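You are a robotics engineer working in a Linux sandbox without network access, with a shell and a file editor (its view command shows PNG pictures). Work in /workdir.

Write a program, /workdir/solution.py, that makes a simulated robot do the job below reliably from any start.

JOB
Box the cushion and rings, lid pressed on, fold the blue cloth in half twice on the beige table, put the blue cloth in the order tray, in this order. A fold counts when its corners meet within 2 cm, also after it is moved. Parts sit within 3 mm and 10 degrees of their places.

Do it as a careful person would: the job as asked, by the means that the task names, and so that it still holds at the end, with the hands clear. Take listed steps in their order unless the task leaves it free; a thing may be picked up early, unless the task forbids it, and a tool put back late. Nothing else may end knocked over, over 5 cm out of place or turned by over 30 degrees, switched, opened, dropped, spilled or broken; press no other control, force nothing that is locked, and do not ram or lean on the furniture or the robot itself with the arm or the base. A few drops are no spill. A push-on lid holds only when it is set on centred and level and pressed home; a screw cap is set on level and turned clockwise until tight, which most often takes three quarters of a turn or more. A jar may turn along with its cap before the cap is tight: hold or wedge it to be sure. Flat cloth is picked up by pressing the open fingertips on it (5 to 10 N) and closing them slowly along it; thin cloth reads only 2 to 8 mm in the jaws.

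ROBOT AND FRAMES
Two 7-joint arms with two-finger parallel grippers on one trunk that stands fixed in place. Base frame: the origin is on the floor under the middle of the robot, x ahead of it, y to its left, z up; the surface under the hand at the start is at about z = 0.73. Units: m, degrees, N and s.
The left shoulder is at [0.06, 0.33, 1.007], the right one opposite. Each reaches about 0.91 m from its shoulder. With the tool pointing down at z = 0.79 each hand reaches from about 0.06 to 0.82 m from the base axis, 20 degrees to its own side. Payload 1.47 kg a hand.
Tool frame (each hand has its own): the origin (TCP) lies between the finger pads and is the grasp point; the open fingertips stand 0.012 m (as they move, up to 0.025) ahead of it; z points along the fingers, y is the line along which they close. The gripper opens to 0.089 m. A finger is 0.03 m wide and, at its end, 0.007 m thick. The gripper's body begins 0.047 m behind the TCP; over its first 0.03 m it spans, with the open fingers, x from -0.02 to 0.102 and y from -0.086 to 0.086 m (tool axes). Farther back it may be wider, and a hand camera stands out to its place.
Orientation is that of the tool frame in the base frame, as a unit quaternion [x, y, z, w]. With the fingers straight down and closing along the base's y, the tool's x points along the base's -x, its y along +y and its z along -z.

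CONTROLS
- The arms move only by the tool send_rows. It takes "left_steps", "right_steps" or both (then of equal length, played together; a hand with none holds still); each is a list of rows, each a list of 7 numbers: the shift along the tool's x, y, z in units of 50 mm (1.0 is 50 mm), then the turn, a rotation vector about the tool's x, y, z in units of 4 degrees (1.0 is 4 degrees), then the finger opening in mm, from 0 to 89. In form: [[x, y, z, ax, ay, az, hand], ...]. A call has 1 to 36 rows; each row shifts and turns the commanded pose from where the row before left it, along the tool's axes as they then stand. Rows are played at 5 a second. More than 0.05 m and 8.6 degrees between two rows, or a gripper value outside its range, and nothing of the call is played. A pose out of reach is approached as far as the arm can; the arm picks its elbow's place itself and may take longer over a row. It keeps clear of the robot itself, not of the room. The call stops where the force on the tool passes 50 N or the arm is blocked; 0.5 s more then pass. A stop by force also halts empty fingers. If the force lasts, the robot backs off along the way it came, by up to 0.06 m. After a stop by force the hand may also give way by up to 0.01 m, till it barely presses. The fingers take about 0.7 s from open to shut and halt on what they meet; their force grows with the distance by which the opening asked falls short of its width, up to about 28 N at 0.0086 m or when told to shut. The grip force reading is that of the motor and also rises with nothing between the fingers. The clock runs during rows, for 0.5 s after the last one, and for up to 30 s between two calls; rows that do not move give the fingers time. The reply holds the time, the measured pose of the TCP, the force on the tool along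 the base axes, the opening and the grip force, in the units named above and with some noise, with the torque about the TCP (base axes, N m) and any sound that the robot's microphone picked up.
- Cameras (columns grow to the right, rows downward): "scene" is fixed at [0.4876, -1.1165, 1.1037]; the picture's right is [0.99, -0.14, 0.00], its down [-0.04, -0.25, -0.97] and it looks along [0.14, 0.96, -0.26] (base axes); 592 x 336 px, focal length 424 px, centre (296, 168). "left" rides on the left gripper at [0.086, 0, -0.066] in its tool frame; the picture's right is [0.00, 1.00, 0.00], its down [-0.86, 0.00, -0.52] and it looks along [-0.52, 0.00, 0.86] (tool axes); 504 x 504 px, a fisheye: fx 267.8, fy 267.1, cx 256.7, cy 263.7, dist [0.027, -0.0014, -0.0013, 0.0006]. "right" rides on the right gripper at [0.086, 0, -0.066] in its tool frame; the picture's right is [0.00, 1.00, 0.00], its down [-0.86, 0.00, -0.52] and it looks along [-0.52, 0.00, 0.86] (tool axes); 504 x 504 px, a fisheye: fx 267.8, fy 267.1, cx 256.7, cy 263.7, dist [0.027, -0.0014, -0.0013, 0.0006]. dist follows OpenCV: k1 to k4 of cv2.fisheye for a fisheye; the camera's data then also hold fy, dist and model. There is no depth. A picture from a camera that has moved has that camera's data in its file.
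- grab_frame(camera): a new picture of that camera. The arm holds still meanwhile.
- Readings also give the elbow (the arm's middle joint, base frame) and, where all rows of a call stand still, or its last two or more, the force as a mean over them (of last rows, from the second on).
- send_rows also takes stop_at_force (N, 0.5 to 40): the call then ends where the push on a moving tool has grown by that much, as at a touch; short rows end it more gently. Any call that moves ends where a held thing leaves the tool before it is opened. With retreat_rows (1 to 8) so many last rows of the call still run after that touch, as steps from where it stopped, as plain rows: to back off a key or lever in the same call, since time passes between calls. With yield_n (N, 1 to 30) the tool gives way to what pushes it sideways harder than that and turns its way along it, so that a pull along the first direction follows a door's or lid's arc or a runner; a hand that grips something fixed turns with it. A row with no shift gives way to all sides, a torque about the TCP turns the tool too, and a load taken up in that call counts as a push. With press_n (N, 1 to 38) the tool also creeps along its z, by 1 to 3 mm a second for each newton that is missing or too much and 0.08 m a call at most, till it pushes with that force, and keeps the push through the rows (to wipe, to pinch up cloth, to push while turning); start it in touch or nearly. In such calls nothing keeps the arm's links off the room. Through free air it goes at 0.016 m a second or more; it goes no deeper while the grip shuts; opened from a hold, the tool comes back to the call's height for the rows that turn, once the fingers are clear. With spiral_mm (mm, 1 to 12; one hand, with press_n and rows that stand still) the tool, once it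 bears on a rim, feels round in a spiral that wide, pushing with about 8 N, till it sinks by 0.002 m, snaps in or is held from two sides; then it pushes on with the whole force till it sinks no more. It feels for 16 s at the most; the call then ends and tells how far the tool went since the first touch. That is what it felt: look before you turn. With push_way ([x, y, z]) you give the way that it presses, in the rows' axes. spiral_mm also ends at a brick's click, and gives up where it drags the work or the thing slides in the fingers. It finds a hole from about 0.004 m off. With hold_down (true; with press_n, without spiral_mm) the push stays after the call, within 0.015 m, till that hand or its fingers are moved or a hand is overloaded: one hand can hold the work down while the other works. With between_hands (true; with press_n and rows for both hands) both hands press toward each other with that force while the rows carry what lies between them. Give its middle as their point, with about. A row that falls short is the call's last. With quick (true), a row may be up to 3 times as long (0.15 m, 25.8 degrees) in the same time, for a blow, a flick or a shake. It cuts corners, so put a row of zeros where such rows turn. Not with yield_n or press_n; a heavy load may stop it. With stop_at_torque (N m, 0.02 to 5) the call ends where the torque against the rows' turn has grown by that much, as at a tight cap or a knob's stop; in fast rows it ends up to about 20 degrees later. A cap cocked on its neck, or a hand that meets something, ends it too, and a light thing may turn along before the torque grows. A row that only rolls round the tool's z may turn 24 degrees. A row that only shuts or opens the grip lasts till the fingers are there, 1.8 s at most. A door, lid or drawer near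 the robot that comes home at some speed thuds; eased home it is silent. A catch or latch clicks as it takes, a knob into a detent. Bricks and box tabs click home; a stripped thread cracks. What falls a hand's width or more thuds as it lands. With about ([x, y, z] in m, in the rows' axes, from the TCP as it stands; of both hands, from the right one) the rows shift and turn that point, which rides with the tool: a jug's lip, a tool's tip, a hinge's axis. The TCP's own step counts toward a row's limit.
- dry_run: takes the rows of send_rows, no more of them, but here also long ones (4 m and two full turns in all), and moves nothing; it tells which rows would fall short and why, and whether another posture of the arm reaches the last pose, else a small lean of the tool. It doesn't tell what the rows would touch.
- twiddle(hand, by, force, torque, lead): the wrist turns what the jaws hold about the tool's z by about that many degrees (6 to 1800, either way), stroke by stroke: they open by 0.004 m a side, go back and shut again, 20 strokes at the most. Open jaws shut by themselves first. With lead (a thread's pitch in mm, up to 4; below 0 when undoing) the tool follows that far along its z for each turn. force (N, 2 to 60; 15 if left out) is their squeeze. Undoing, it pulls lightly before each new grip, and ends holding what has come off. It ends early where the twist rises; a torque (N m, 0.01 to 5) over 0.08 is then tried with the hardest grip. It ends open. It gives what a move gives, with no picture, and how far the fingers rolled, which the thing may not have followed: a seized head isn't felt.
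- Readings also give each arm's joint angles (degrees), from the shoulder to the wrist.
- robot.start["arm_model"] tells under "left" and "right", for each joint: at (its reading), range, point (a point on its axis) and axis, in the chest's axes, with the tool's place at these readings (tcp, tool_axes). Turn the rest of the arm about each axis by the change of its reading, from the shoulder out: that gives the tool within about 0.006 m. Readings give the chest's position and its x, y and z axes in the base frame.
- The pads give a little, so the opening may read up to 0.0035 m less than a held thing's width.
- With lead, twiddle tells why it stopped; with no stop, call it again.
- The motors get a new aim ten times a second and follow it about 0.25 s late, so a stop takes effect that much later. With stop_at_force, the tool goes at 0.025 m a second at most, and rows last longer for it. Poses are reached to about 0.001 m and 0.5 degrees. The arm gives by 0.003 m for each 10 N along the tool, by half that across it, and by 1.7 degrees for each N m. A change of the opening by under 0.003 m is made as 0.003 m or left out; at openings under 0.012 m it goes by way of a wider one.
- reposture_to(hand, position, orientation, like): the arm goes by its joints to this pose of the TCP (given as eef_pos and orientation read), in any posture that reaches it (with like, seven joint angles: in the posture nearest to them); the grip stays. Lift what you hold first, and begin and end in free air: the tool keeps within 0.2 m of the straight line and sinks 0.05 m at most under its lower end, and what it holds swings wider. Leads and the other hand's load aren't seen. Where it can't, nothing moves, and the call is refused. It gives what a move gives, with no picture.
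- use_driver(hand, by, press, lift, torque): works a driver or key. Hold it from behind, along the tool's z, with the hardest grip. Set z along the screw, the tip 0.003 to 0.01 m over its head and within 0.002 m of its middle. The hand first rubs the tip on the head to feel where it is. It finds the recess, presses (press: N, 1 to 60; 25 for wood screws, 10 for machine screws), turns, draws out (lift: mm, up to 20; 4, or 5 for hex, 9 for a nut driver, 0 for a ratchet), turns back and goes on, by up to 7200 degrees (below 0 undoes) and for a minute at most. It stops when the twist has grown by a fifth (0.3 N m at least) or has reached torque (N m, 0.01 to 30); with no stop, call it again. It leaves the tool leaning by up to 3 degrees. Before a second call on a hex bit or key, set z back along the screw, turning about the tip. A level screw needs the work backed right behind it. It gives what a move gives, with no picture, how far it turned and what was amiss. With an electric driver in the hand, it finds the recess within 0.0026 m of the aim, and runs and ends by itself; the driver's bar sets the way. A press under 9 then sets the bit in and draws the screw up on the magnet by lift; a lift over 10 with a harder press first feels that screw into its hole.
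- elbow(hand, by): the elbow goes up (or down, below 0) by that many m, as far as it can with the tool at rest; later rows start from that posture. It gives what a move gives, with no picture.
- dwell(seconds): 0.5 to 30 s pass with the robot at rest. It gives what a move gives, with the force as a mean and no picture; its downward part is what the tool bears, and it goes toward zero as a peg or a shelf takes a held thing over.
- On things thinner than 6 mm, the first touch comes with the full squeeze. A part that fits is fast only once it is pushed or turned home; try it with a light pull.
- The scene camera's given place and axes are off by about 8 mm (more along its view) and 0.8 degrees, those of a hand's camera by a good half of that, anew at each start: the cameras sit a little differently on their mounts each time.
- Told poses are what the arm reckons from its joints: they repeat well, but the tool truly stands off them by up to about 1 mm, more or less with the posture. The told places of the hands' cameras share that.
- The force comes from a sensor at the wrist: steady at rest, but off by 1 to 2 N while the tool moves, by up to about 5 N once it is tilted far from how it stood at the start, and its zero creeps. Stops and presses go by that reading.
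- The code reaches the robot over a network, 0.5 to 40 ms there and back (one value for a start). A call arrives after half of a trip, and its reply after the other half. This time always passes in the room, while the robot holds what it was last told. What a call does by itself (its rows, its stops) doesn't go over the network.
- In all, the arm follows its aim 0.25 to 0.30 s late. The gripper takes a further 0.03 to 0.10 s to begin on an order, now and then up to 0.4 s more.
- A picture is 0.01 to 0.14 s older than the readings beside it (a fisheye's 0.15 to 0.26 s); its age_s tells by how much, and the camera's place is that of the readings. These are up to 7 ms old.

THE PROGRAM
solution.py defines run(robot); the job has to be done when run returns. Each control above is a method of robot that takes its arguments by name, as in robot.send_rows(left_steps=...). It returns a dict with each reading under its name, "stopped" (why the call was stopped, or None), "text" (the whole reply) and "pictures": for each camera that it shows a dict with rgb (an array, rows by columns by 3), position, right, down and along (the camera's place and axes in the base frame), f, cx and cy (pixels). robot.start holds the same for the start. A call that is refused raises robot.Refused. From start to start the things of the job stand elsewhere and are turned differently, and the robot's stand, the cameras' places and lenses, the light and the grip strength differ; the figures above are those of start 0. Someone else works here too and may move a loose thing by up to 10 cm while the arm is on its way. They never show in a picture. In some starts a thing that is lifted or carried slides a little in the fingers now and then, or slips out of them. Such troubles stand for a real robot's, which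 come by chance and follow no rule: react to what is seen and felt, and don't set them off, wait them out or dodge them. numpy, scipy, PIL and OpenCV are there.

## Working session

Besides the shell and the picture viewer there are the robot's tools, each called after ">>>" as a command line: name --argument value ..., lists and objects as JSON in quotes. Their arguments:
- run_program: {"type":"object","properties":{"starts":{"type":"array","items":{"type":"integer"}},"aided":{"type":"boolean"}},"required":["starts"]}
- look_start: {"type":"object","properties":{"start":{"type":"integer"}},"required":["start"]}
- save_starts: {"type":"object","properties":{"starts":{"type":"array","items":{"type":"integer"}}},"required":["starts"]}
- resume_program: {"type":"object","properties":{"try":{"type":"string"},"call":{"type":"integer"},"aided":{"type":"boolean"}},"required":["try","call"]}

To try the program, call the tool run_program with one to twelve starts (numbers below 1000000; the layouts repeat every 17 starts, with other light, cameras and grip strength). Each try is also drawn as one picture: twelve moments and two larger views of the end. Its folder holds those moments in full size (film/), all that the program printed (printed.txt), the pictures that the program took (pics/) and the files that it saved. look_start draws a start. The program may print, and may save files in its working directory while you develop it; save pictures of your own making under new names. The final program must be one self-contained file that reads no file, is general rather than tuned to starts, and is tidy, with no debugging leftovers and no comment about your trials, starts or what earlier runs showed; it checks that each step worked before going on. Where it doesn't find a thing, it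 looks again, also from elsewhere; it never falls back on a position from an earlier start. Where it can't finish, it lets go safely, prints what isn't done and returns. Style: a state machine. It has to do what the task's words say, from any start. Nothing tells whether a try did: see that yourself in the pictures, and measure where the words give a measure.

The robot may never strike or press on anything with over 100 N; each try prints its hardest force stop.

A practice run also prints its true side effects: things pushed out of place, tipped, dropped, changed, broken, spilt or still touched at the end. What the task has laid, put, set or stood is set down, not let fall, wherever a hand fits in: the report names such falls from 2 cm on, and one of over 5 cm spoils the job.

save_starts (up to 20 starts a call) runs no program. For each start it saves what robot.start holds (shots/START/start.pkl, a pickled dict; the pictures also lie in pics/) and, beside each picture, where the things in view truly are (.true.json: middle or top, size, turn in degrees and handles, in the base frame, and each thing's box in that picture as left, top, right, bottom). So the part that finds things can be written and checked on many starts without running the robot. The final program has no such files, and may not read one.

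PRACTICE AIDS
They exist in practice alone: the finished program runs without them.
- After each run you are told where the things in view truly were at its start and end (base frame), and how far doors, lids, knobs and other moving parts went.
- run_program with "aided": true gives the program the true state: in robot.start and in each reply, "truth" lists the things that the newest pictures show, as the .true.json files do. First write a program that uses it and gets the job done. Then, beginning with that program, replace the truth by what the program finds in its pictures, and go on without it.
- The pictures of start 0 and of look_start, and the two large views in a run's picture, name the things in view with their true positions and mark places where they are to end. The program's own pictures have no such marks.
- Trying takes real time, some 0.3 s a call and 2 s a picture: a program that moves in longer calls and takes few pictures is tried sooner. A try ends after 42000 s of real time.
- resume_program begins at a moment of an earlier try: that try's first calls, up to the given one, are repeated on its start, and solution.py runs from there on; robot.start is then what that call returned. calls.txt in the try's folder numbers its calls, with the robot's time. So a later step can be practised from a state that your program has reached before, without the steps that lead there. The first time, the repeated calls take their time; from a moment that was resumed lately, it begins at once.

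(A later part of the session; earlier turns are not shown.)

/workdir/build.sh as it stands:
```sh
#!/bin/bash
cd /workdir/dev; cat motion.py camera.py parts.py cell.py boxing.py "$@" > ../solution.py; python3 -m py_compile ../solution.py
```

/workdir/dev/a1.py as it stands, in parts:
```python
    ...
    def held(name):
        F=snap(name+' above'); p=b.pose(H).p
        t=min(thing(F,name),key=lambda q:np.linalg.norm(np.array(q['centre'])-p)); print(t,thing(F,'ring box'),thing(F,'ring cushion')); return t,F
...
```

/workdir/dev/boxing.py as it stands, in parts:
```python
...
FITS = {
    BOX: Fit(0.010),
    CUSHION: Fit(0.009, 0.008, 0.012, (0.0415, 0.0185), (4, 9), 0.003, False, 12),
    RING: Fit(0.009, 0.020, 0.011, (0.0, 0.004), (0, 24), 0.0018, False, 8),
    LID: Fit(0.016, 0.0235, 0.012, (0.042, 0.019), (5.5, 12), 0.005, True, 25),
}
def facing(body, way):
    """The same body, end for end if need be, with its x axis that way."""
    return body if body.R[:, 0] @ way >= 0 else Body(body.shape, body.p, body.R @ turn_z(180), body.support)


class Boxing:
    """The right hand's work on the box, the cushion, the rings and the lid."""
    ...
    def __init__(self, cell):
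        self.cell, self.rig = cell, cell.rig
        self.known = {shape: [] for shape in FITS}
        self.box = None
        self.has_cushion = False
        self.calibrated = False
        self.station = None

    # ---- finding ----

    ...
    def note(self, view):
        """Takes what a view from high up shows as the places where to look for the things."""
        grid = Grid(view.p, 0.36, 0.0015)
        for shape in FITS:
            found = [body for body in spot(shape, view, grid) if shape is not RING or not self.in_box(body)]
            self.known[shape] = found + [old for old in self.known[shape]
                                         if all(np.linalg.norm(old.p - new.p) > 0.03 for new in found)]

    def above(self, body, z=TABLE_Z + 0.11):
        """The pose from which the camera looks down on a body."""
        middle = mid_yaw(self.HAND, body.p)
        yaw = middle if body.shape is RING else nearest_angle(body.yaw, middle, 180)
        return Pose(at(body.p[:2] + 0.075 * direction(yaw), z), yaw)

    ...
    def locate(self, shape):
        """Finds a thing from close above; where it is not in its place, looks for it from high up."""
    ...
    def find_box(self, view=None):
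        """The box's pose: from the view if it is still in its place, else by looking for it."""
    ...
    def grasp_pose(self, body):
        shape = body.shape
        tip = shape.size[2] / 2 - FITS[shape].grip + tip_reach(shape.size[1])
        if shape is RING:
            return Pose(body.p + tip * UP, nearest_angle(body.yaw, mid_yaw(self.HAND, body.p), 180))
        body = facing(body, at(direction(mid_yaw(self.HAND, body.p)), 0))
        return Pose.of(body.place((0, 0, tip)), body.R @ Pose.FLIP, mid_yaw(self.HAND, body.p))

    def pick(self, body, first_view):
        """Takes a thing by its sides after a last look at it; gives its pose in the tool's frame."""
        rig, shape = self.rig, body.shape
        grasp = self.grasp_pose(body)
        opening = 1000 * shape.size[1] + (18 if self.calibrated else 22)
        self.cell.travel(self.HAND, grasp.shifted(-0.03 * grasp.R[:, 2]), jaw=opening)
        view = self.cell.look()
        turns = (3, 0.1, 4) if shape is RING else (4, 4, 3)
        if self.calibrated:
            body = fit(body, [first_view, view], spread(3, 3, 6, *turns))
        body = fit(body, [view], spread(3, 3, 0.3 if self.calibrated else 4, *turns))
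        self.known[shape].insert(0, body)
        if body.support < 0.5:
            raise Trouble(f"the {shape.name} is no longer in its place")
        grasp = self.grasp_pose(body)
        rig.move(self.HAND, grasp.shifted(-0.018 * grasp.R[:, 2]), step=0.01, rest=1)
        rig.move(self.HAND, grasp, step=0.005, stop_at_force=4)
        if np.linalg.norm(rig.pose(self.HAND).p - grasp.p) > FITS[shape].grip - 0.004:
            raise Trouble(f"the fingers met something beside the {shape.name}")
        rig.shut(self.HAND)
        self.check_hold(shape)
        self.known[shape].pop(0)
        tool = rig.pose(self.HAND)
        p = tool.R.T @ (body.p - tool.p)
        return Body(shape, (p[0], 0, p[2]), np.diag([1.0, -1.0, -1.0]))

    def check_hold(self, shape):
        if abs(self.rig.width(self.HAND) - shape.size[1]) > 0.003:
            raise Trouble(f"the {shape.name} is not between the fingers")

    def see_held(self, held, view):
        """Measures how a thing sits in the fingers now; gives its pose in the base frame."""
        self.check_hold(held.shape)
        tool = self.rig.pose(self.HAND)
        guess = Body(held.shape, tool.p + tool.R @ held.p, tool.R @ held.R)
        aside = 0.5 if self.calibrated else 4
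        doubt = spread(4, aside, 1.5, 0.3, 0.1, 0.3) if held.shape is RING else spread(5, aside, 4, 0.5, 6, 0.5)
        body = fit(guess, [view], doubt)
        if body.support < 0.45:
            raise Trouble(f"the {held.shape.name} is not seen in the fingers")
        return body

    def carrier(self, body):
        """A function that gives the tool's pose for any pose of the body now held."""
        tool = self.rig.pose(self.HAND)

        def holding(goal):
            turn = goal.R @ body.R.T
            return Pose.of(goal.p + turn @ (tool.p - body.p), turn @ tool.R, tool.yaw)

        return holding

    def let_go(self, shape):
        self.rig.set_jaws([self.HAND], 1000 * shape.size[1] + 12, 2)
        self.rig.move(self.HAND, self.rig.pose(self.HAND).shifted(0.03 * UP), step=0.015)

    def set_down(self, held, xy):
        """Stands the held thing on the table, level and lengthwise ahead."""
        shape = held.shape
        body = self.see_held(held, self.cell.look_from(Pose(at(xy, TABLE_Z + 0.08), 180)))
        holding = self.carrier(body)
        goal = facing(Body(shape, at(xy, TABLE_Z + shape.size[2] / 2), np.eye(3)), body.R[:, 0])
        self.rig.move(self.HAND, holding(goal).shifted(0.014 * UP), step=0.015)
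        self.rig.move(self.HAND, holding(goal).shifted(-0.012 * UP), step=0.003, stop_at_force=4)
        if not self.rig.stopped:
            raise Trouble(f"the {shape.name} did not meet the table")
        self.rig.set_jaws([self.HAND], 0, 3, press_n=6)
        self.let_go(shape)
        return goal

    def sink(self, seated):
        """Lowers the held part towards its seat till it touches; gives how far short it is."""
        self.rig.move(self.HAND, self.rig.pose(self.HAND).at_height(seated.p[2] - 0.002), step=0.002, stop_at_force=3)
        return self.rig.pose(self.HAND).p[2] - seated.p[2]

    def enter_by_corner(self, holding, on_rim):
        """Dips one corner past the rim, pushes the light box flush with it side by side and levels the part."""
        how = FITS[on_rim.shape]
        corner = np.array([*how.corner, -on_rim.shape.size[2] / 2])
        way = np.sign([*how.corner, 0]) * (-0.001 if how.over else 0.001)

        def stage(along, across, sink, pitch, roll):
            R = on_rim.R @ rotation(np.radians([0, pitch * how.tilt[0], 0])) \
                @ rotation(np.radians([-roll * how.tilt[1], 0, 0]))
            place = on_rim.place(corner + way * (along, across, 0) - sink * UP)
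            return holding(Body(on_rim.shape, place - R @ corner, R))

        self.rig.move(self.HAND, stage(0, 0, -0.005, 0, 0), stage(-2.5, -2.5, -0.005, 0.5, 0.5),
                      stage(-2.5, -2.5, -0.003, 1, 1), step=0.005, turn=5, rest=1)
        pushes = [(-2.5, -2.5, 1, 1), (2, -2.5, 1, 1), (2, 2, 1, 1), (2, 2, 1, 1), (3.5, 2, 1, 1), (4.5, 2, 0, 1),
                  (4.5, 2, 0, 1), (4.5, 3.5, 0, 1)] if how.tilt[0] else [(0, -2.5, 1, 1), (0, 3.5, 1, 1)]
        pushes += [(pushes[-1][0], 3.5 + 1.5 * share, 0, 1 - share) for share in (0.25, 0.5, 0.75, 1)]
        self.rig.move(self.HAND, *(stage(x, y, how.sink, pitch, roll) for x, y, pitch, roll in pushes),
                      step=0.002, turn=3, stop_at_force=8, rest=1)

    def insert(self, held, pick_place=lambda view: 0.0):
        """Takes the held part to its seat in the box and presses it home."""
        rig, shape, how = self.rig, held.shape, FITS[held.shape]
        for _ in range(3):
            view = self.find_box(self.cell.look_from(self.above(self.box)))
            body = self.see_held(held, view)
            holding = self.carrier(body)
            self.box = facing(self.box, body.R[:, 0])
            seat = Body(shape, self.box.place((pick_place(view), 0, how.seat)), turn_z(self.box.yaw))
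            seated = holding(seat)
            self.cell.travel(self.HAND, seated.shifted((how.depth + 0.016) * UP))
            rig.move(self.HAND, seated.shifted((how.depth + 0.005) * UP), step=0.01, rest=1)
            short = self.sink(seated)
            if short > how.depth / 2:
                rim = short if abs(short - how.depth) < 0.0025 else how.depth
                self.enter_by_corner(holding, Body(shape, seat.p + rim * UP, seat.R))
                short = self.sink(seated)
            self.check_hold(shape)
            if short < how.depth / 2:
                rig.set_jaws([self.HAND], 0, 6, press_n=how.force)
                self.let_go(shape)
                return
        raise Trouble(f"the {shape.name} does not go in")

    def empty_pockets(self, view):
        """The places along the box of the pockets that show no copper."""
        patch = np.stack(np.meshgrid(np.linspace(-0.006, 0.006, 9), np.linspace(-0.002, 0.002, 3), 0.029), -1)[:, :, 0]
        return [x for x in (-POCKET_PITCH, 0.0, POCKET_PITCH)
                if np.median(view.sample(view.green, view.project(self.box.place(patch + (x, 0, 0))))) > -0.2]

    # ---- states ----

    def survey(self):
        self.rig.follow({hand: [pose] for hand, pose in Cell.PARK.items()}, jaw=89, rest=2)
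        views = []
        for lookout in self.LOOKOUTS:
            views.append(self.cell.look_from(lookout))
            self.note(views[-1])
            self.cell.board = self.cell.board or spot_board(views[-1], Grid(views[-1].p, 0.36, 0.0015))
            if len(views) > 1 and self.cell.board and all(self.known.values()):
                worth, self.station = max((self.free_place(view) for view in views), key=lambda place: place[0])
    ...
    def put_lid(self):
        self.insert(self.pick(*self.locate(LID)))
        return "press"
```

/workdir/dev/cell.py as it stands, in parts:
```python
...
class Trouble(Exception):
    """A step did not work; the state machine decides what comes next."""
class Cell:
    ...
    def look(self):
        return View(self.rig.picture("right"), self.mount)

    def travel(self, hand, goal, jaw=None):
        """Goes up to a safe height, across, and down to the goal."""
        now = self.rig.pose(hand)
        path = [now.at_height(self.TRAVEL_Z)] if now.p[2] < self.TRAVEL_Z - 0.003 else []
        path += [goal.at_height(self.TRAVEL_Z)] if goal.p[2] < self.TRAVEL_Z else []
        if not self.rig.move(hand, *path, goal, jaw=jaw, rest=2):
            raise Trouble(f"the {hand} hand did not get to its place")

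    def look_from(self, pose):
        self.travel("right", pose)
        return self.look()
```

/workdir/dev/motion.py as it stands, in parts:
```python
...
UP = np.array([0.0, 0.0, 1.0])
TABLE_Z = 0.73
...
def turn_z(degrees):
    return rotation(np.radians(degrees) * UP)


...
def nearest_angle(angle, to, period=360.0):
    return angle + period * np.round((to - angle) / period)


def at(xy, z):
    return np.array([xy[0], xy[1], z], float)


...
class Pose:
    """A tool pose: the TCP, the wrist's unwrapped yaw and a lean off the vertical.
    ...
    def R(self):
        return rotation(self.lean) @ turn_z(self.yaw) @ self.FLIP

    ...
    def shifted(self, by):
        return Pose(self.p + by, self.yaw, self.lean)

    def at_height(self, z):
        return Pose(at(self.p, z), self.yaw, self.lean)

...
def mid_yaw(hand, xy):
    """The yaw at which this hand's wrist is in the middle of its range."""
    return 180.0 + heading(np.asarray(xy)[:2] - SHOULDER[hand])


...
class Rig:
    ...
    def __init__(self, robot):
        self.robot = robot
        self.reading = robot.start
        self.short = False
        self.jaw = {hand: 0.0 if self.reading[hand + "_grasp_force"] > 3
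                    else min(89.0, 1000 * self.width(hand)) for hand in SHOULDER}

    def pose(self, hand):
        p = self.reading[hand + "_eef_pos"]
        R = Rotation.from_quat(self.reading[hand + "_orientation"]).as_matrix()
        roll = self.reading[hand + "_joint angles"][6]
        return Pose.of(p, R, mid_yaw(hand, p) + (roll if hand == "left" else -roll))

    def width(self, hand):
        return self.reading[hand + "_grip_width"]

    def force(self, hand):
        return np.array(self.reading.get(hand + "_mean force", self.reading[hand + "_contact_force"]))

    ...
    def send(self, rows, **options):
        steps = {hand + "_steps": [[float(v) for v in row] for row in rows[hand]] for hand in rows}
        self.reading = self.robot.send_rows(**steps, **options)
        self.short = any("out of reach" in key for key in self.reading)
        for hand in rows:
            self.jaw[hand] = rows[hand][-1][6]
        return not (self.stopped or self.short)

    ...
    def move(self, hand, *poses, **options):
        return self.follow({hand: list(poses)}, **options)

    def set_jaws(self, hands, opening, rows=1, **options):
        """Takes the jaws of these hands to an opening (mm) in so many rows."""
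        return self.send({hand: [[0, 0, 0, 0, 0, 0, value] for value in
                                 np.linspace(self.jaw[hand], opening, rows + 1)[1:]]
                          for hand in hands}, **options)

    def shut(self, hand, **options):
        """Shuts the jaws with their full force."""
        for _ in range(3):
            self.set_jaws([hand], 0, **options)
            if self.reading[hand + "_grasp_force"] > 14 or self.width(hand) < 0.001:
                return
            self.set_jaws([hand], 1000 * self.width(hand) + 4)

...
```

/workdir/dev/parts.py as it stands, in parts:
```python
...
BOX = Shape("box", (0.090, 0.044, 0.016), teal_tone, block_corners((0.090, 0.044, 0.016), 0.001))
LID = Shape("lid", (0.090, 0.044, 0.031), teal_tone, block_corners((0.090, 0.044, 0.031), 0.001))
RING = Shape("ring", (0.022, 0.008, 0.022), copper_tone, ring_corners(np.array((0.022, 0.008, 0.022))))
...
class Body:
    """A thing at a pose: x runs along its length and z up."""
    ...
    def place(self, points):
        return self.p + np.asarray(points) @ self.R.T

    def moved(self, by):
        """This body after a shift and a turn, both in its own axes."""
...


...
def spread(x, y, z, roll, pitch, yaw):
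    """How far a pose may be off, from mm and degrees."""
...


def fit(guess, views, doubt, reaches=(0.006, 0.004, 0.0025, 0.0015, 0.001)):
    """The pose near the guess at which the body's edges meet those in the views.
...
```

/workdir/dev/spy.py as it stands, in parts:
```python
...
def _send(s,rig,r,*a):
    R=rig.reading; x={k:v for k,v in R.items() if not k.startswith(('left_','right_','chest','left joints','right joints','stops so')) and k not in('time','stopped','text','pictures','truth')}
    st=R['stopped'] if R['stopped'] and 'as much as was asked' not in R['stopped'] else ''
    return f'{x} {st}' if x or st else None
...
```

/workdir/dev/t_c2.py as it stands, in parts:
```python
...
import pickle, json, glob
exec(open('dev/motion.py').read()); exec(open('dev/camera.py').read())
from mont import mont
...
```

```bash
cd /workdir && grep -v "as much as was asked" runs/018_start14/log.txt | grep -v "entered\|sink" | cut -c1-220
```

```text
 [ 0.59   -0.3428  0.7974] [-0.1 -0.2  0.8] [([0.59, -0.344, 0.738], 178.0, 0, 0.73), ([0.591, -0.343, 0.774], -2.0, 1, 0.758)]
 185.2 enter_by_corner stop False F [-0.2  0.1  0. ]
(1, 1, 0) short 1.1 [ 0.5854 -0.3476  0.7861] [ 0.  -0.2  0.4] [([0.587, -0.348, 0.738], 178.0, 0, 0.73), ([0.587, -0.348, 0.763], -2.0, 1, 0.747)]
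 196.3 enter_by_corner stop False F [-0.2  0.2 -0.6]
(-1, -1, 0) short 1.1 [ 0.5796 -0.3541  0.7861] [0.1 0.1 1.5] [([0.581, -0.354, 0.738], 178.0, 0, 0.73), ([0.581, -0.354, 0.763], -2.0, 1, 0.747)]
 207.4 enter_by_corner stop False F [-0.3 -0.4  0. ]
(1, -1, 0.6) short 1.0 [ 0.5762 -0.3604  0.786 ] [-0.2 -0.3  0.8] [([0.578, -0.36, 0.738], 178.0, 0, 0.73), ([0.577, -0.361, 0.763], -2.0, 1, 0.747)]
 218.8 enter_by_corner stop False F [-0.3 -0.2 -0.3]
(-1, 1, -0.6) short 1.0 [ 0.5708 -0.3639  0.786 ] [ 0.1 -0.4  1.1] [([0.572, -0.364, 0.738], 177.0, 0, 0.73), ([0.572, -0.364, 0.763], -3.0, 0, 0.747)]
 230.0 enter_by_corner stop False F [ 0.2 -0.1 -0.5]
(0, 1.3, 0.8) short 0.7 [ 0.5664 -0.3675  0.7857] [-0.4 -0.3  0.7] [([0.567, -0.368, 0.738], 178.0, 0, 0.73), ([0.568, -0.368, 0.763], -3.0, 1, 0.747)]
 241.2 enter_by_corner stop False F [-0.2  0.1  0. ]
(0, -1.3, -0.8) short 0.7 [ 0.5608 -0.374   0.7857] [-0.2 -0.1  0.9] [([0.562, -0.374, 0.738], 177.0, 0, 0.73), ([0.562, -0.375, 0.763], -3.0, 0, 0.747)]
 249.3 enter_by_corner stop True F [-0.1  0.1 -0.3]
(1, -1, -1) short 9.4 [ 0.5651 -0.3676  0.7944] [ 0.2 -0.1  0.1] [([0.562, -0.376, 0.738], 175.0, 0, 0.73), ([0.564, -0.373, 0.772], -4.0, 13, 0.749)]
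 260.3 enter_by_corner stop True F [-0.3  0.  -0.2]
(-1, 1, 1) short 1.0 [ 0.5551 -0.3781  0.786 ] [0.1 0.2 1.3] [([0.556, -0.38, 0.738], 176.0, 1, 0.73), ([0.556, -0.379, 0.763], -4.0, 1, 0.747)]
```

```bash
cd /workdir && python3 - <<'EOF'
s=open('dev/motion.py').read()
s=s.replace('''        self.short = False
        self.jaw =''','''        self.short = False
        self.sounds = ""
        self.jaw =''')
s=s.replace('''        self.short = any("out of reach" in key for key in self.reading)
''','''        self.short = any("out of reach" in key for key in self.reading)
        self.sounds += str(self.reading.get("heard", ""))
''')
s=s.replace('''    def force(self, hand):''','''    def squeeze(self, hand):
        return self.reading[hand + "_grasp_force"]

    def force(self, hand):''')
s=s.replace('''if self.reading[hand + "_grasp_force"] > 14 or''','''if self.squeeze(hand) > 14 or''')
s=s.replace('''0.0 if self.reading[hand + "_grasp_force"] > 3
                    else min''','''0.0 if self.squeeze(hand) > 3 else min''')
open('dev/motion.py','w').write(s)

s=open('dev/boxing.py').read()
a=s.index('    def pick(self'); b=s.index('    def check_hold')
s=s[:a]+'''    def pick(self, body, first_view):
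        """Takes a thing by its sides after a last look at it; gives its pose in the tool's frame."""
        rig, shape = self.rig, body.shape
        grasp = self.grasp_pose(body)
        opening = 1000 * shape.size[1] + (18 if self.calibrated else 22)
        self.cell.travel(self.HAND, grasp.shifted(-0.03 * grasp.R[:, 2]), jaw=opening)
        view = self.cell.look()
        turns = (3, 0.1, 4) if shape is RING else (4, 4, 3)
        if self.calibrated:
            body = fit(body, [first_view, view], spread(3, 3, 6, *turns))
        body = fit(body, [view], spread(3, 3, 0.3 if self.calibrated else 4, *turns))
        if body.support < 0.5:
            raise Trouble(f"the {shape.name} is no longer in its place")
        grasp = self.grasp_pose(body)
        inward = grasp.R[:, 2]
        rig.move(self.HAND, grasp.shifted(-0.018 * inward), step=0.01, rest=1)
        if self.calibrated:
            rig.move(self.HAND, grasp, step=0.005, stop_at_force=4)
            if np.linalg.norm(rig.pose(self.HAND).p - grasp.p) > FITS[shape].grip - 0.004:
                raise Trouble(f"the fingers met something beside the {shape.name}")
        else:
            rig.move(self.HAND, grasp.shifted(0.018 * inward), step=0.003, stop_at_force=3)
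            rig.move(self.HAND, rig.pose(self.HAND).shifted(-0.005 * inward), step=0.005)
        rig.shut(self.HAND)
        self.origin = tool = rig.pose(self.HAND)
        self.check_hold(shape)
        p = tool.R.T @ (body.p - tool.p)
        return Body(shape, (p[0], 0, p[2]), np.diag([1.0, -1.0, -1.0]))

'''+s[b:]

a=s.index('    def see_held'); b=s.index('    def carrier')
s=s[:a]+'''    def see_held(self, held, view):
        """Measures how a thing sits in the fingers now; gives its pose in the base frame."""
        self.check_hold(held.shape)
        tool = self.rig.pose(self.HAND)
        guess = Body(held.shape, tool.p + tool.R @ held.p, tool.R @ held.R)
        aside = 0.5 if self.calibrated else 4
        doubt = spread(4, aside, 1.5, 0.3, 0.1, 0.3) if held.shape is RING else spread(5, aside, 4, 0.5, 6, 0.5)
        body = fit(guess, [view], doubt)
        for slide in ((0, 0, -0.005), (0.007, 0, -0.002), (-0.007, 0, -0.002)):
            if body.support < 0.7:
                body = max(body, fit(guess.moved(np.r_[slide, 0, 0, 0]), [view], doubt), key=lambda b: b.support)
        if body.support < 0.45:
            raise Trouble(f"the {held.shape.name} is not seen in the fingers")
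        return body

'''+s[b:]

s=s.replace('''holding(goal).shifted(0.014 * UP), step=0.015)
        self.rig.move(self.HAND, holding(goal).shifted(-0.012 * UP), step=0.003, stop_at_force=4)
''','''holding(goal).shifted(0.016 * UP), step=0.015)
        self.rig.move(self.HAND, holding(goal).shifted(-0.016 * UP), step=0.003, stop_at_force=4)
        self.check_hold(shape)
''')

a=s.index('    def sink'); b=s.index('    def enter_by_corner')
s=s[:a]+'''    def sink(self, seated):
        """Lowers the held part towards its seat till it touches; gives how far short it is."""
        self.rig.move(self.HAND, self.rig.pose(self.HAND).at_height(seated.p[2] - 0.005), step=0.002, stop_at_force=3)
        return self.rig.pose(self.HAND).p[2] - seated.p[2]

'''+s[b:]

a=s.index('    def insert'); b=s.index('    def empty_pockets')
s=s[:a]+'''    def insert(self, held, pick_place=lambda view: 0.0):
        """Takes the held part to its seat in the box and presses it home."""
        rig, shape, how = self.rig, held.shape, FITS[held.shape]
        for _ in range(4):
            view = self.find_box(self.cell.look_from(self.above(self.box)))
            body = self.see_held(held, view)
            holding = self.carrier(body)
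            self.box = facing(self.box, body.R[:, 0])
            seat = Body(shape, self.box.place((pick_place(view), 0, how.seat)), turn_z(self.box.yaw))
            seated = holding(seat)
            self.cell.travel(self.HAND, seated.shifted((how.depth + 0.016) * UP))
            rig.move(self.HAND, seated.shifted((how.depth + 0.005) * UP), step=0.01, rest=1)
            short = self.sink(seated)
            self.check_hold(shape)
            if how.depth - 0.0035 < short < how.depth + 0.004:
                rim = short if abs(short - how.depth) < 0.0025 else how.depth
                self.enter_by_corner(holding, Body(shape, seat.p + rim * UP, seat.R))
                short = self.sink(seated)
                self.check_hold(shape)
            if -0.003 < short < how.depth - 0.0035 and np.linalg.norm(rig.pose(self.HAND).lean - seated.lean) < 0.06:
                rig.sounds = ""
                rig.set_jaws([self.HAND], 0, 7, press_n=how.force)
                self.let_go(shape)
                return
            rig.move(self.HAND, rig.pose(self.HAND).shifted(0.02 * UP), step=0.005)
        raise Trouble(f"the {shape.name} does not go in")

    def free_hand(self):
        """Puts what the hand holds back where it came from, and lifts the open hand clear."""
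        rig = self.rig
        if rig.jaw[self.HAND] == 0 and rig.width(self.HAND) > 0.004 and self.origin:
            rig.move(self.HAND, rig.pose(self.HAND).at_height(Cell.TRAVEL_Z), self.origin.at_height(Cell.TRAVEL_Z),
                     self.origin.shifted(0.02 * UP), step=0.03)
            rig.move(self.HAND, self.origin.shifted(-0.02 * UP), step=0.003, stop_at_force=3)
            rig.set_jaws([self.HAND], min(89, 1000 * rig.width(self.HAND) + 12), 2)
        now = rig.pose(self.HAND)
        rig.move(self.HAND, now.at_height(max(now.p[2], Cell.TRAVEL_Z)), step=0.015)
        self.origin = None
        rig.move(self.HAND, Pose(at(now.p, TABLE_Z + 0.24), mid_yaw(self.HAND, now.p)), jaw=89, rest=2)
        self.note(self.cell.look())

'''+s[b:]
s=s.replace('''        self.station = None
''','''        self.station = None
        self.origin = None
''')
s=s.replace('''        self.insert(self.pick(*self.locate(LID)))
        return "press"
''','''        self.insert(self.pick(*self.locate(LID)))
        return "press"

    def press_lid(self):
        """Presses on the lid with the fingertips, unless it has been heard to snap home."""
        rig = self.rig
        for along in (0.0, 0.02, -0.02):
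            if "snap" in rig.sounds:
                break
            self.known[LID] = [Body(LID, self.box.p + FITS[LID].seat * UP, self.box.R)]
            lid, _ = self.locate(LID)
            self.box = Body(BOX, at(lid.p, self.box.p[2]), turn_z(lid.yaw))
            touch = Pose(lid.place((along, 0, 0.04)), nearest_angle(lid.yaw, mid_yaw(self.HAND, lid.p), 180))
            self.cell.travel(self.HAND, touch.shifted(0.012 * UP), jaw=20)
            rig.move(self.HAND, touch.shifted(-0.008 * UP), step=0.002, stop_at_force=3)
            rig.set_jaws([self.HAND], 20, 16, press_n=38)
            rig.move(self.HAND, rig.pose(self.HAND).shifted(0.04 * UP), step=0.01)
        if "snap" not in rig.sounds:
            raise Trouble("the lid did not snap home")
        return "size up"
''')
open('dev/boxing.py','w').write(s)
EOF
cat > dev/a3.py <<'EOF'
def run(robot):
    sys.stdout=open('log.txt','w',1)
    cell=Cell(robot); B=Boxing(cell); rig=cell.rig; H='right'
    S={'survey':B.survey,'set box':B.set_box,'calibrate':B.calibrate,'cushion':B.put_cushion,'ring':B.put_ring,'lid':B.put_lid,'press':B.press_lid}
    st='survey'; n=0
    while st in S and n<6:
        try:
            print('STATE',st); st=S[st]()
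        except Trouble as e:
            print('TROUBLE',e); n+=1; B.free_hand()
    rig.move(H,rig.pose(H).at_height(0.9),Cell.PARK[H],rest=2); cell.look()
    print('END',st,[(t['name'],t['centre'],t['tilt']) for t in rig.frame.get('truth',[]) if 'ring' in t['name']])
    pickle.dump(SPY['pics'],open('spy.pkl','wb'))
    sys.stdout=sys.__stdout__
EOF
sed -i "s/x={k:v for k,v in R.items() if not k.startswith((/x={k:v for k,v in R.items() if 'as much as was asked' not in str(v) and not k.startswith((/" dev/spy.py
./build.sh spy.py a3.py
```

```text
(no output)
```

>>> run_program --starts '[0,1,2,3,4,5,6,7,9,16]' --aided true

```text
start 0: the program ran to its end; ended at 150 s after 105 calls; force stops 0; side effects: none; picture: runs/019_start0/film.png
truly, at the start (base frame, m): ring box middle [0.346, -0.172, 0.746], turned 132.0 degrees; ring cushion middle [0.556, -0.238, 0.742], turned -166.0 degrees; copper ring middle [0.394, -0.297, 0.75], turned -97.0 degrees; copper ring middle [0.593, -0.387, 0.741], turned 5.0 degrees; copper ring middle [0.251, -0.288, 0.741], turned -143.0 degrees; ring box lid middle [0.422, -0.386, 0.754], turned 14.0 degrees; blue cloth middle [0.414, 0.066, 0.751], its own corners [[0.482, 0.007, 0.731], [0.414, 0.086, 0.731], [0.319, 0.152, 0.731], [0.475, 0.034, 0.736]], 18% lying open; beige table top [0.596, 0.052, 0.73], turned 90.0 degrees; order tray top [0.431, 0.35, 0.734], turned -103.0 degrees; grey work board middle [0.366, -0.298, 0.737], turned -90.0 degrees; order tray middle [0.431, 0.35, 0.744], turned -103.0 degrees
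truly, at the end (base frame, m): ring box middle [0.525, -0.473, 0.738], turned -2.0 degrees; ring cushion middle [0.525, -0.473, 0.746], turned 178.0 degrees; copper ring middle [0.497, -0.472, 0.758], turned 178.0 degrees; copper ring middle [0.593, -0.387, 0.741], turned 5.0 degrees; copper ring middle [0.251, -0.288, 0.741], turned -143.0 degrees; ring box lid middle [0.422, -0.386, 0.754], turned 14.0 degrees; blue cloth middle [0.414, 0.066, 0.751], its own corners [[0.482, 0.007, 0.731], [0.414, 0.086, 0.731], [0.319, 0.152, 0.731], [0.475, 0.034, 0.736]], 18% lying open; beige table top [0.596, 0.052, 0.73], turned 90.0 degrees; order tray top [0.431, 0.35, 0.734], turned -103.0 degrees; order tray middle [0.431, 0.35, 0.744], turned -103.0 degrees; grey work board middle [0.366, -0.298, 0.737], turned -90.0 degrees

start 1: the program ran to its end; ended at 184 s after 122 calls; force stops 0; side effects: none; picture: runs/019_start1/film.png
truly, at the start (base frame, m): ring box middle [0.389, -0.129, 0.746], turned -106.0 degrees; ring cushion middle [0.358, -0.028, 0.742], turned -17.0 degrees; copper ring middle [0.392, -0.258, 0.75], turned -29.0 degrees; copper ring middle [0.292, -0.219, 0.75], turned -93.0 degrees; copper ring middle [0.496, -0.242, 0.741], turned 1.0 degrees; ring box lid middle [0.288, -0.15, 0.754], turned -17.0 degrees; blue cloth middle [0.454, 0.051, 0.746], its own corners [[0.51, -0.028, 0.731], [0.457, 0.06, 0.731], [0.365, 0.16, 0.731], [0.518, 0.037, 0.731]], 28% lying open; beige table top [0.596, 0.102, 0.73], turned 90.0 degrees; order tray top [0.419, 0.434, 0.734], turned -73.0 degrees; grey work board middle [0.361, -0.256, 0.737], turned -87.0 degrees; order tray middle [0.419, 0.434, 0.744], turned -73.0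 degrees
truly, at the end (base frame, m): ring box middle [0.564, -0.391, 0.738], turned 178.0 degrees; ring cushion middle [0.563, -0.392, 0.746], turned -2.0 degrees; copper ring middle [0.537, -0.391, 0.758], turned -2.0 degrees; copper ring middle [0.59, -0.393, 0.758], turned 178.0 degrees; copper ring middle [0.564, -0.392, 0.758], turned -2.0 degrees; ring box lid middle [0.564, -0.391, 0.762], turned -2.0 degrees; blue cloth middle [0.454, 0.051, 0.746], its own corners [[0.51, -0.028, 0.731], [0.457, 0.06, 0.731], [0.365, 0.16, 0.731], [0.518, 0.037, 0.731]], 28% lying open; beige table top [0.596, 0.102, 0.73], turned 90.0 degrees; order tray top [0.419, 0.434, 0.734], turned -73.0 degrees; grey work board middle [0.361, -0.256, 0.737], turned -87.0 degrees; order tray middle [0.419, 0.434, 0.744], turned -73.0 degrees

start 2: the program ran to its end; ended at 212 s after 136 calls; force stops 0; side effects: none; picture: runs/019_start2/film.png
truly, at the start (base frame, m): ring box middle [0.422, -0.08, 0.747], turned 107.0 degrees; ring cushion middle [0.402, -0.2, 0.751], turned -42.0 degrees; copper ring middle [0.492, -0.164, 0.75], turned -36.0 degrees; copper ring middle [0.514, -0.086, 0.75], turned -63.0 degrees; copper ring middle [0.607, 0.03, 0.741], turned 71.0 degrees; ring box lid middle [0.624, -0.122, 0.751], turned 79.0 degrees; blue cloth middle [0.522, 0.2, 0.747], its own corners [[0.576, 0.117, 0.733], [0.513, 0.198, 0.731], [0.444, 0.309, 0.731], [0.566, 0.224, 0.731]], 24% lying open; beige table top [0.696, 0.202, 0.73], turned 90.0 degrees; order tray top [0.48, 0.528, 0.734], turned -116.0 degrees; grey work board middle [0.498, -0.155, 0.737], turned -86.0 degrees
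truly, at the end (base frame, m): ring box middle [0.616, -0.305, 0.738], turned -2.0 degrees; ring cushion middle [0.616, -0.304, 0.746], turned -2.0 degrees; copper ring middle [0.616, -0.305, 0.758], turned -2.0 degrees; copper ring middle [0.588, -0.304, 0.758], turned -2.0 degrees; copper ring middle [0.643, -0.306, 0.758], turned -2.0 degrees; ring box lid middle [0.616, -0.305, 0.762], turned -2.0 degrees; blue cloth middle [0.522, 0.2, 0.747], its own corners [[0.576, 0.117, 0.733], [0.513, 0.198, 0.731], [0.444, 0.309, 0.731], [0.566, 0.224, 0.731]], 24% lying open; beige table top [0.696, 0.202, 0.73], turned 90.0 degrees; order tray top [0.48, 0.528, 0.734], turned -116.0 degrees; grey work board middle [0.498, -0.155, 0.737], turned -86.0 degrees; order tray middle [0.48, 0.528, 0.744], turned -116.0 degrees

start 3: the program ran to its end; ended at 178 s after 137 calls; force stops 0; side effects: none; picture: runs/019_start3/film.png
truly, at the start (base frame, m): ring box middle [0.292, -0.216, 0.747], turned 126.0 degrees; ring cushion middle [0.439, -0.122, 0.751], turned -162.0 degrees; copper ring middle [0.392, -0.191, 0.75], turned 118.0 degrees; copper ring middle [0.266, -0.353, 0.741], turned -18.0 degrees; copper ring middle [0.324, -0.357, 0.741], turned 132.0 degrees; ring box lid middle [0.292, -0.05, 0.754], turned -125.0 degrees; blue cloth middle [0.431, 0.129, 0.746], its own corners [[0.494, 0.043, 0.731], [0.43, 0.132, 0.731], [0.338, 0.237, 0.731], [0.498, 0.132, 0.731]], 28% lying open; beige table top [0.596, 0.152, 0.73], turned 90.0 degrees; order tray top [0.382, 0.446, 0.734], turned -100.0 degrees; grey work board middle [0.377, -0.156, 0.737], turned -75.0 degrees
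truly, at the end (base frame, m): ring box middle [0.453, -0.346, 0.738], turned -178.0 degrees; ring cushion middle [0.454, -0.347, 0.746], turned -178.0 degrees; copper ring middle [0.427, -0.348, 0.758], turned -177.0 degrees; copper ring middle [0.266, -0.353, 0.741], turned -18.0 degrees; copper ring middle [0.453, -0.346, 0.758], turned -178.0 degrees; ring box lid middle [0.292, -0.05, 0.754], turned -125.0 degrees; blue cloth middle [0.431, 0.129, 0.746], its own corners [[0.494, 0.043, 0.731], [0.43, 0.132, 0.731], [0.338, 0.237, 0.731], [0.498, 0.132, 0.731]], 28% lying open; beige table top [0.596, 0.152, 0.73], turned 90.0 degrees; order tray top [0.382, 0.446, 0.734], turned -100.0 degrees; order tray middle [0.382, 0.446, 0.744], turned -100.0 degrees; grey work board middle [0.377, -0.156, 0.737], turned -75.0 degrees

start 4: the program ran to its end; ended at 166 s after 116 calls; force stops 0; side effects: none; picture: runs/019_start4/film.png
truly, at the start (base frame, m): ring box middle [0.303, -0.178, 0.744], turned -107.0 degrees; ring cushion middle [0.372, -0.375, 0.742], turned -14.0 degrees; copper ring middle [0.448, -0.226, 0.75], turned 115.0 degrees; copper ring middle [0.416, -0.264, 0.75], turned -111.0 degrees; copper ring middle [0.483, -0.142, 0.75], turned 137.0 degrees; ring box lid middle [0.623, -0.088, 0.745], turned -115.0 degrees; blue cloth middle [0.454, 0.107, 0.745], its own corners [[0.505, 0.022, 0.731], [0.441, 0.1, 0.731], [0.36, 0.228, 0.731], [0.521, 0.087, 0.731]], 26% lying open; beige table top [0.646, 0.152, 0.73], turned 90.0 degrees; order tray top [0.432, 0.491, 0.734], turned -107.0 degrees; grey work board middle [0.416, -0.198, 0.737], turned -90.0 degrees; order tray middle [0.432, 0.491, 0.744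], turned -107.0 degrees
truly, at the end (base frame, m): ring box middle [0.611, -0.342, 0.738], turned -177.0 degrees; ring cushion middle [0.611, -0.342, 0.746], turned 3.0 degrees; copper ring middle [0.61, -0.342, 0.758], turned -177.0 degrees; copper ring middle [0.637, -0.341, 0.758], turned -178.0 degrees; copper ring middle [0.584, -0.344, 0.758], turned -177.0 degrees; ring box lid middle [0.611, -0.342, 0.762], turned -177.0 degrees; blue cloth middle [0.454, 0.107, 0.745], its own corners [[0.505, 0.022, 0.731], [0.441, 0.1, 0.731], [0.36, 0.228, 0.731], [0.521, 0.087, 0.731]], 26% lying open; beige table top [0.646, 0.152, 0.73], turned 90.0 degrees; order tray top [0.432, 0.491, 0.734], turned -107.0 degrees; grey work board middle [0.416, -0.198, 0.737], turned -90.0 degrees; order tray middle [0.432, 0.491, 0.744], turned -107.0 degrees

start 5: the program ran to its end; ended at 364 s after 242 calls; force stops 3, the hardest at 59 N; side effects: none; picture: runs/019_start5/film.png
truly, at the start (base frame, m): ring box middle [0.472, -0.085, 0.747], turned -116.0 degrees; ring cushion middle [0.619, -0.093, 0.749], turned -25.0 degrees; copper ring middle [0.498, -0.162, 0.75], turned 151.0 degrees; copper ring middle [0.407, -0.055, 0.75], turned 154.0 degrees; copper ring middle [0.343, -0.206, 0.741], turned -109.0 degrees; ring box lid middle [0.588, -0.327, 0.751], turned -54.0 degrees; blue cloth middle [0.486, 0.169, 0.746], its own corners [[0.537, 0.081, 0.731], [0.478, 0.174, 0.731], [0.423, 0.294, 0.731], [0.552, 0.193, 0.731]], 25% lying open; beige table top [0.696, 0.152, 0.73], turned 90.0 degrees; order tray top [0.535, 0.469, 0.734], turned -86.0 degrees; order tray middle [0.535, 0.469, 0.744], turned -86.0 degrees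; grey work board middle [0.492, -0.183, 0.737], turned -97.0 degrees
truly, at the end (base frame, m): ring box middle [0.466, -0.367, 0.738], turned -179.0 degrees; ring cushion middle [0.466, -0.367, 0.746], turned 1.0 degrees; copper ring middle [0.44, -0.367, 0.758], turned -179.0 degrees; copper ring middle [0.494, -0.366, 0.758], turned -179.0 degrees; copper ring middle [0.465, -0.367, 0.758], turned -179.0 degrees; ring box lid middle [0.466, -0.367, 0.762], turned 1.0 degrees; blue cloth middle [0.486, 0.169, 0.746], its own corners [[0.537, 0.081, 0.731], [0.478, 0.174, 0.731], [0.423, 0.294, 0.731], [0.552, 0.193, 0.731]], 25% lying open; beige table top [0.696, 0.152, 0.73], turned 90.0 degrees; order tray top [0.535, 0.469, 0.734], turned -86.0 degrees; grey work board middle [0.492, -0.183, 0.737], turned -97.0 degrees; order tray middle [0.535, 0.469, 0.744], turned -86.0 degrees

start 6: the program ran to its end; ended at 56 s after 43 calls; force stops 0; side effects: none; picture: runs/019_start6/film.png
truly, at the start (base frame, m): ring box middle [0.279, -0.35, 0.746], turned -136.0 degrees; ring cushion middle [0.51, -0.155, 0.747], turned 5.0 degrees; copper ring middle [0.422, -0.285, 0.75], turned 96.0 degrees; copper ring middle [0.625, -0.27, 0.741], turned 15.0 degrees; copper ring middle [0.642, -0.191, 0.741], turned 125.0 degrees; ring box lid middle [0.486, -0.357, 0.752], turned 169.0 degrees; blue cloth middle [0.421, 0.054, 0.745], its own corners [[0.494, -0.011, 0.731], [0.436, 0.083, 0.731], [0.286, 0.116, 0.739], [0.498, 0.039, 0.731]], 27% lying open; beige table top [0.646, 0.102, 0.73], turned 90.0 degrees; order tray top [0.442, 0.418, 0.734], turned -122.0 degrees; grey work board middle [0.379, -0.242, 0.737],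 turned -85.0 degrees
truly, at the end (base frame, m): ring box middle [0.279, -0.35, 0.746], turned -136.0 degrees; ring cushion middle [0.51, -0.155, 0.747], turned 5.0 degrees; copper ring middle [0.422, -0.285, 0.75], turned 96.0 degrees; copper ring middle [0.625, -0.27, 0.741], turned 15.0 degrees; copper ring middle [0.642, -0.191, 0.741], turned 125.0 degrees; ring box lid middle [0.486, -0.357, 0.752], turned 169.0 degrees; blue cloth middle [0.421, 0.054, 0.745], its own corners [[0.494, -0.011, 0.731], [0.436, 0.083, 0.731], [0.286, 0.116, 0.739], [0.498, 0.039, 0.731]], 27% lying open; beige table top [0.646, 0.102, 0.73], turned 90.0 degrees; order tray top [0.442, 0.418, 0.734], turned -122.0 degrees; order tray middle [0.442, 0.418, 0.744], turned -122.0 degrees; grey work board middle [0.379, -0.242, 0.737], turned -85.0 degrees

start 7: the program ran to its end; ended at 181 s after 122 calls; force stops 0; side effects: none; picture: runs/019_start7/film.png
truly, at the start (base frame, m): ring box middle [0.479, -0.032, 0.738], turned 5.0 degrees; ring cushion middle [0.529, -0.284, 0.747], turned -161.0 degrees; copper ring middle [0.385, -0.2, 0.75], turned -110.0 degrees; copper ring middle [0.526, -0.119, 0.741], turned -130.0 degrees; copper ring middle [0.311, -0.214, 0.75], turned 80.0 degrees; ring box lid middle [0.51, -0.215, 0.751], turned 177.0 degrees; blue cloth middle [0.482, 0.215, 0.746], its own corners [[0.531, 0.117, 0.731], [0.491, 0.215, 0.731], [0.406, 0.355, 0.731], [0.553, 0.213, 0.731]], 26% lying open; beige table top [0.646, 0.152, 0.73], turned 90.0 degrees; order tray top [0.44, 0.492, 0.734], turned -105.0 degrees; grey work board middle [0.38, -0.213, 0.737], turned -84.0 degrees; order tray middle [0.44, 0.492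, 0.744], turned -105.0 degrees
truly, at the end (base frame, m): ring box middle [0.628, -0.354, 0.738], turned 0.0 degrees; ring cushion middle [0.628, -0.354, 0.746], turned -180.0 degrees; copper ring middle [0.602, -0.354, 0.758], turned -179.0 degrees; copper ring middle [0.655, -0.354, 0.758], turned -179.0 degrees; copper ring middle [0.628, -0.354, 0.758], turned 0.0 degrees; ring box lid middle [0.628, -0.354, 0.762], turned -180.0 degrees; blue cloth middle [0.482, 0.215, 0.746], its own corners [[0.531, 0.117, 0.731], [0.491, 0.215, 0.731], [0.406, 0.355, 0.731], [0.553, 0.213, 0.731]], 26% lying open; beige table top [0.646, 0.152, 0.73], turned 90.0 degrees; order tray top [0.44, 0.492, 0.734], turned -105.0 degrees; grey work board middle [0.38, -0.213, 0.737], turned -84.0 degrees; order tray middle [0.44, 0.492, 0.744], turned -105.0 degrees

start 9: the program ran to its end; ended at 176 s after 121 calls; force stops 0; side effects: none; picture: runs/019_start9/film.png
truly, at the start (base frame, m): ring box middle [0.37, -0.125, 0.743], turned -34.0 degrees; ring cushion middle [0.507, -0.208, 0.749], turned 31.0 degrees; copper ring middle [0.39, -0.277, 0.75], turned -79.0 degrees; copper ring middle [0.272, -0.443, 0.741], turned 156.0 degrees; copper ring middle [0.25, -0.158, 0.741], turned 149.0 degrees; ring box lid middle [0.414, -0.421, 0.752], turned 138.0 degrees; blue cloth middle [0.407, 0.118, 0.747], its own corners [[0.449, 0.022, 0.731], [0.418, 0.127, 0.731], [0.361, 0.23, 0.731], [0.488, 0.106, 0.731]], 26% lying open; beige table top [0.596, 0.052, 0.73], turned 90.0 degrees; order tray top [0.37, 0.396, 0.734], turned -93.0 degrees; order tray middle [0.37, 0.396, 0.744], turned -93.0 degrees; grey work board middle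 [0.383, -0.283, 0.737], turned -96.0 degrees
truly, at the end (base frame, m): ring box middle [0.575, -0.392, 0.738], turned 1.0 degrees; ring cushion middle [0.575, -0.392, 0.746], turned 1.0 degrees; copper ring middle [0.575, -0.392, 0.758], turned 1.0 degrees; copper ring middle [0.548, -0.393, 0.758], turned -178.0 degrees; ring box lid middle [0.575, -0.392, 0.762], turned -179.0 degrees; blue cloth middle [0.407, 0.118, 0.747], its own corners [[0.449, 0.022, 0.731], [0.418, 0.127, 0.731], [0.361, 0.23, 0.731], [0.488, 0.106, 0.731]], 26% lying open; beige table top [0.596, 0.052, 0.73], turned 90.0 degrees; order tray top [0.37, 0.396, 0.734], turned -93.0 degrees; order tray middle [0.37, 0.396, 0.744], turned -93.0 degrees; grey work board middle [0.383, -0.283, 0.737], turned -96.0 degrees

start 16: the program ran to its end; ended at 191 s after 129 calls; force stops 0; side effects: none; picture: runs/019_start16/film.png
truly, at the start (base frame, m): ring box middle [0.319, -0.091, 0.747], turned -8.0 degrees; ring cushion middle [0.502, -0.052, 0.75], turned 45.0 degrees; copper ring middle [0.368, -0.207, 0.75], turned -85.0 degrees; copper ring middle [0.33, -0.26, 0.75], turned 154.0 degrees; copper ring middle [0.324, -0.336, 0.741], turned -120.0 degrees; ring box lid middle [0.624, -0.234, 0.745], turned 150.0 degrees; blue cloth middle [0.414, 0.175, 0.746], its own corners [[0.485, 0.106, 0.731], [0.417, 0.185, 0.731], [0.295, 0.23, 0.731], [0.475, 0.168, 0.731]], 25% lying open; beige table top [0.646, 0.152, 0.73], turned 90.0 degrees; order tray top [0.443, 0.501, 0.734], turned -86.0 degrees; grey work board middle [0.406, -0.177, 0.737], turned -85.0 degrees; order tray middle [0.443, 0.501, 0.744], turned -86.0 degrees
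truly, at the end (base frame, m): ring box middle [0.574, -0.348, 0.738], turned 0.0 degrees; ring cushion middle [0.574, -0.348, 0.746], turned 0.0 degrees; copper ring middle [0.548, -0.347, 0.758], turned -180.0 degrees; copper ring middle [0.601, -0.348, 0.758], turned 180.0 degrees; copper ring middle [0.574, -0.347, 0.758], turned 180.0 degrees; ring box lid middle [0.575, -0.348, 0.763], turned 180.0 degrees; blue cloth middle [0.414, 0.175, 0.746], its own corners [[0.485, 0.106, 0.731], [0.417, 0.185, 0.731], [0.295, 0.23, 0.731], [0.475, 0.168, 0.731]], 25% lying open; beige table top [0.646, 0.152, 0.73], turned 90.0 degrees; order tray top [0.443, 0.501, 0.734], turned -86.0 degrees; grey work board middle [0.406, -0.177, 0.737], turned -85.0 degrees; order tray middle [0.443, 0.501, 0.744], turned -86.0 degrees
```

```bash
cd /workdir && for s in 0 1 2 3 4 5 6 7 9 16; do echo "== $s"; grep -E "TROUBLE|send" runs/019_start$s/log.txt | cut -c1-170 | uniq -c | head -12; done
```

```text
== 0
      1 TROUBLE the box is no longer in its place
      1  115.8 send {'right hand out of reach, approached as far as the arm can': 'row 8 (row 8: joint 2, 4 at its end (1 is at the shoulder); short by 0.028 m and 1.0 degrees)'}
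      1 TROUBLE the right hand did not get to its place
      1  123.0 send {'right hand out of reach, approached as far as the arm can': 'row 8 (row 8: joint 2, 4 at its end (1 is at the shoulder); short by 0.021 m and 1.0 degrees)'}
      1 TROUBLE the right hand did not get to its place
      1  130.4 send {'right hand out of reach, approached as far as the arm can': 'row 8 (row 8: joint 2, 4 at its end (1 is at the shoulder); short by 0.025 m and 1.0 degrees)'}
      1 TROUBLE the right hand did not get to its place
      1  137.6 send {'right hand out of reach, approached as far as the arm can': 'row 8 (row 8: joint 2, 4 at its end (1 is at the shoulder); short by 0.021 m and 1.0 degrees)'}
      1 TROUBLE the right hand did not get to its place
      1  145.0 send {'right hand out of reach, approached as far as the arm can': 'row 8 (row 8: joint 2, 4 at its end (1 is at the shoulder); short by 0.021 m and 1.0 degrees)'}
      1 TROUBLE the right hand did not get to its place
== 1
      1  178.2 send {'heard': 'snap'} 
== 2
      1   56.5 send {'stopped in row 4 (right hand)': 'the held thing left the tool; the commanded pose is now the measured one'} stopped in row 4 (right hand): the held thing le
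      1 TROUBLE the right hand did not get to its place
      1  206.5 send {'heard': 'snap'} 
== 3
      1   59.1 send {'stopped in row 5 (right hand)': 'the held thing left the tool; the commanded pose is now the measured one'} stopped in row 5 (right hand): the held thing le
      1 TROUBLE the cushion is not between the fingers
      1  126.4 send {'stopped in row 6 (right hand)': 'the held thing left the tool; the commanded pose is now the measured one'} stopped in row 6 (right hand): the held thing le
      1 TROUBLE the right hand did not get to its place
      1  154.1 send {'right hand out of reach, approached as far as the arm can': 'row 5 (row 5: joint 2, 4 at its end (1 is at the shoulder); short by 0.005 m and 0.0 degrees)'}
      1 TROUBLE the right hand did not get to its place
      1  160.2 send {'right hand out of reach, approached as far as the arm can': 'row 5 (row 5: joint 2, 4 at its end (1 is at the shoulder); short by 0.006 m and 0.0 degrees)'}
      1 TROUBLE the right hand did not get to its place
      1  166.5 send {'right hand out of reach, approached as far as the arm can': 'row 5 (row 5: joint 2, 4 at its end (1 is at the shoulder); short by 0.006 m and 0.0 degrees)'}
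      1 TROUBLE the right hand did not get to its place
      1  172.7 send {'right hand out of reach, approached as far as the arm can': 'row 5 (row 5: joint 2, 4 at its end (1 is at the shoulder); short by 0.004 m and 0.0 degrees)'}
      1 TROUBLE the right hand did not get to its place
== 4
      1  160.9 send {'heard': 'snap'} 
== 5
      1  160.2 send {'heard': 'snap'} 
      1  171.6 send {'stopped in row 3 (right hand)': 'the force on the tool passed its limit at 58 N (the readings are from after the stop); the commanded pose is now the measur
      1  183.5 send {'stopped in row 4 (right hand)': 'the held thing left the tool; the commanded pose is now the measured one'} stopped in row 4 (right hand): the held thing le
      1  190.5 send {'stopped in row 4 (right hand)': 'the force on the tool passed its limit at 56 N (the readings are from after the stop); the commanded pose is now the measur
      1 TROUBLE the lid did not snap home
      1  204.8 send {'stopped in row 3 (right hand)': 'the held thing left the tool; the commanded pose is now the measured one'} stopped in row 3 (right hand): the held thing le
      1  214.8 send {'stopped in row 3 (right hand)': 'the held thing left the tool; the commanded pose is now the measured one'} stopped in row 3 (right hand): the held thing le
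      1  221.7 send {'stopped in row 4 (right hand)': 'the force on the tool passed its limit at 59 N (the readings are from after the stop); the commanded pose is now the measur
      1 TROUBLE the lid did not snap home
      1  236.2 send {'stopped in row 3 (right hand)': 'the held thing left the tool; the commanded pose is now the measured one'} stopped in row 3 (right hand): the held thing le
      1  246.4 send {'stopped in row 3 (right hand)': 'the held thing left the tool; the commanded pose is now the measured one'} stopped in row 3 (right hand): the held thing le
      1  256.8 send {'stopped in row 4 (right hand)': 'the held thing left the tool; the commanded pose is now the measured one'} stopped in row 4 (right hand): the held thing le
== 6
      1   14.2 send {'right hand out of reach, approached as far as the arm can': 'row 3 (row 3: joint 2, 4 at its end (1 is at the shoulder); short by 0.04 m and 0.0 degrees)'} 
      1 TROUBLE the right hand did not get to its place
      1   21.3 send {'right hand out of reach, approached as far as the arm can': 'row 3 (row 3: joint 2, 4 at its end (1 is at the shoulder); short by 0.038 m and 0.0 degrees)'}
      1 TROUBLE the right hand did not get to its place
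      1   28.5 send {'right hand out of reach, approached as far as the arm can': 'row 3 (row 3: joint 2, 4 at its end (1 is at the shoulder); short by 0.035 m and 0.0 degrees)'}
      1 TROUBLE the right hand did not get to its place
      1   35.7 send {'right hand out of reach, approached as far as the arm can': 'row 3 (row 3: joint 2, 4 at its end (1 is at the shoulder); short by 0.036 m and 0.0 degrees)'}
      1 TROUBLE the right hand did not get to its place
      1   42.9 send {'right hand out of reach, approached as far as the arm can': 'row 3 (row 3: joint 2, 4 at its end (1 is at the shoulder); short by 0.035 m and 0.0 degrees)'}
      1 TROUBLE the right hand did not get to its place
      1   50.0 send {'right hand out of reach, approached as far as the arm can': 'row 3 (row 3: joint 2, 4 at its end (1 is at the shoulder); short by 0.031 m and 0.0 degrees)'}
      1 TROUBLE the right hand did not get to its place
== 7
      1  175.4 send {'heard': 'snap'} 
== 9
      1  170.3 send {'heard': 'snap'} 
== 16
      1 TROUBLE the cushion is no longer in its place
      1  185.6 send {'heard': 'snap'} 
```

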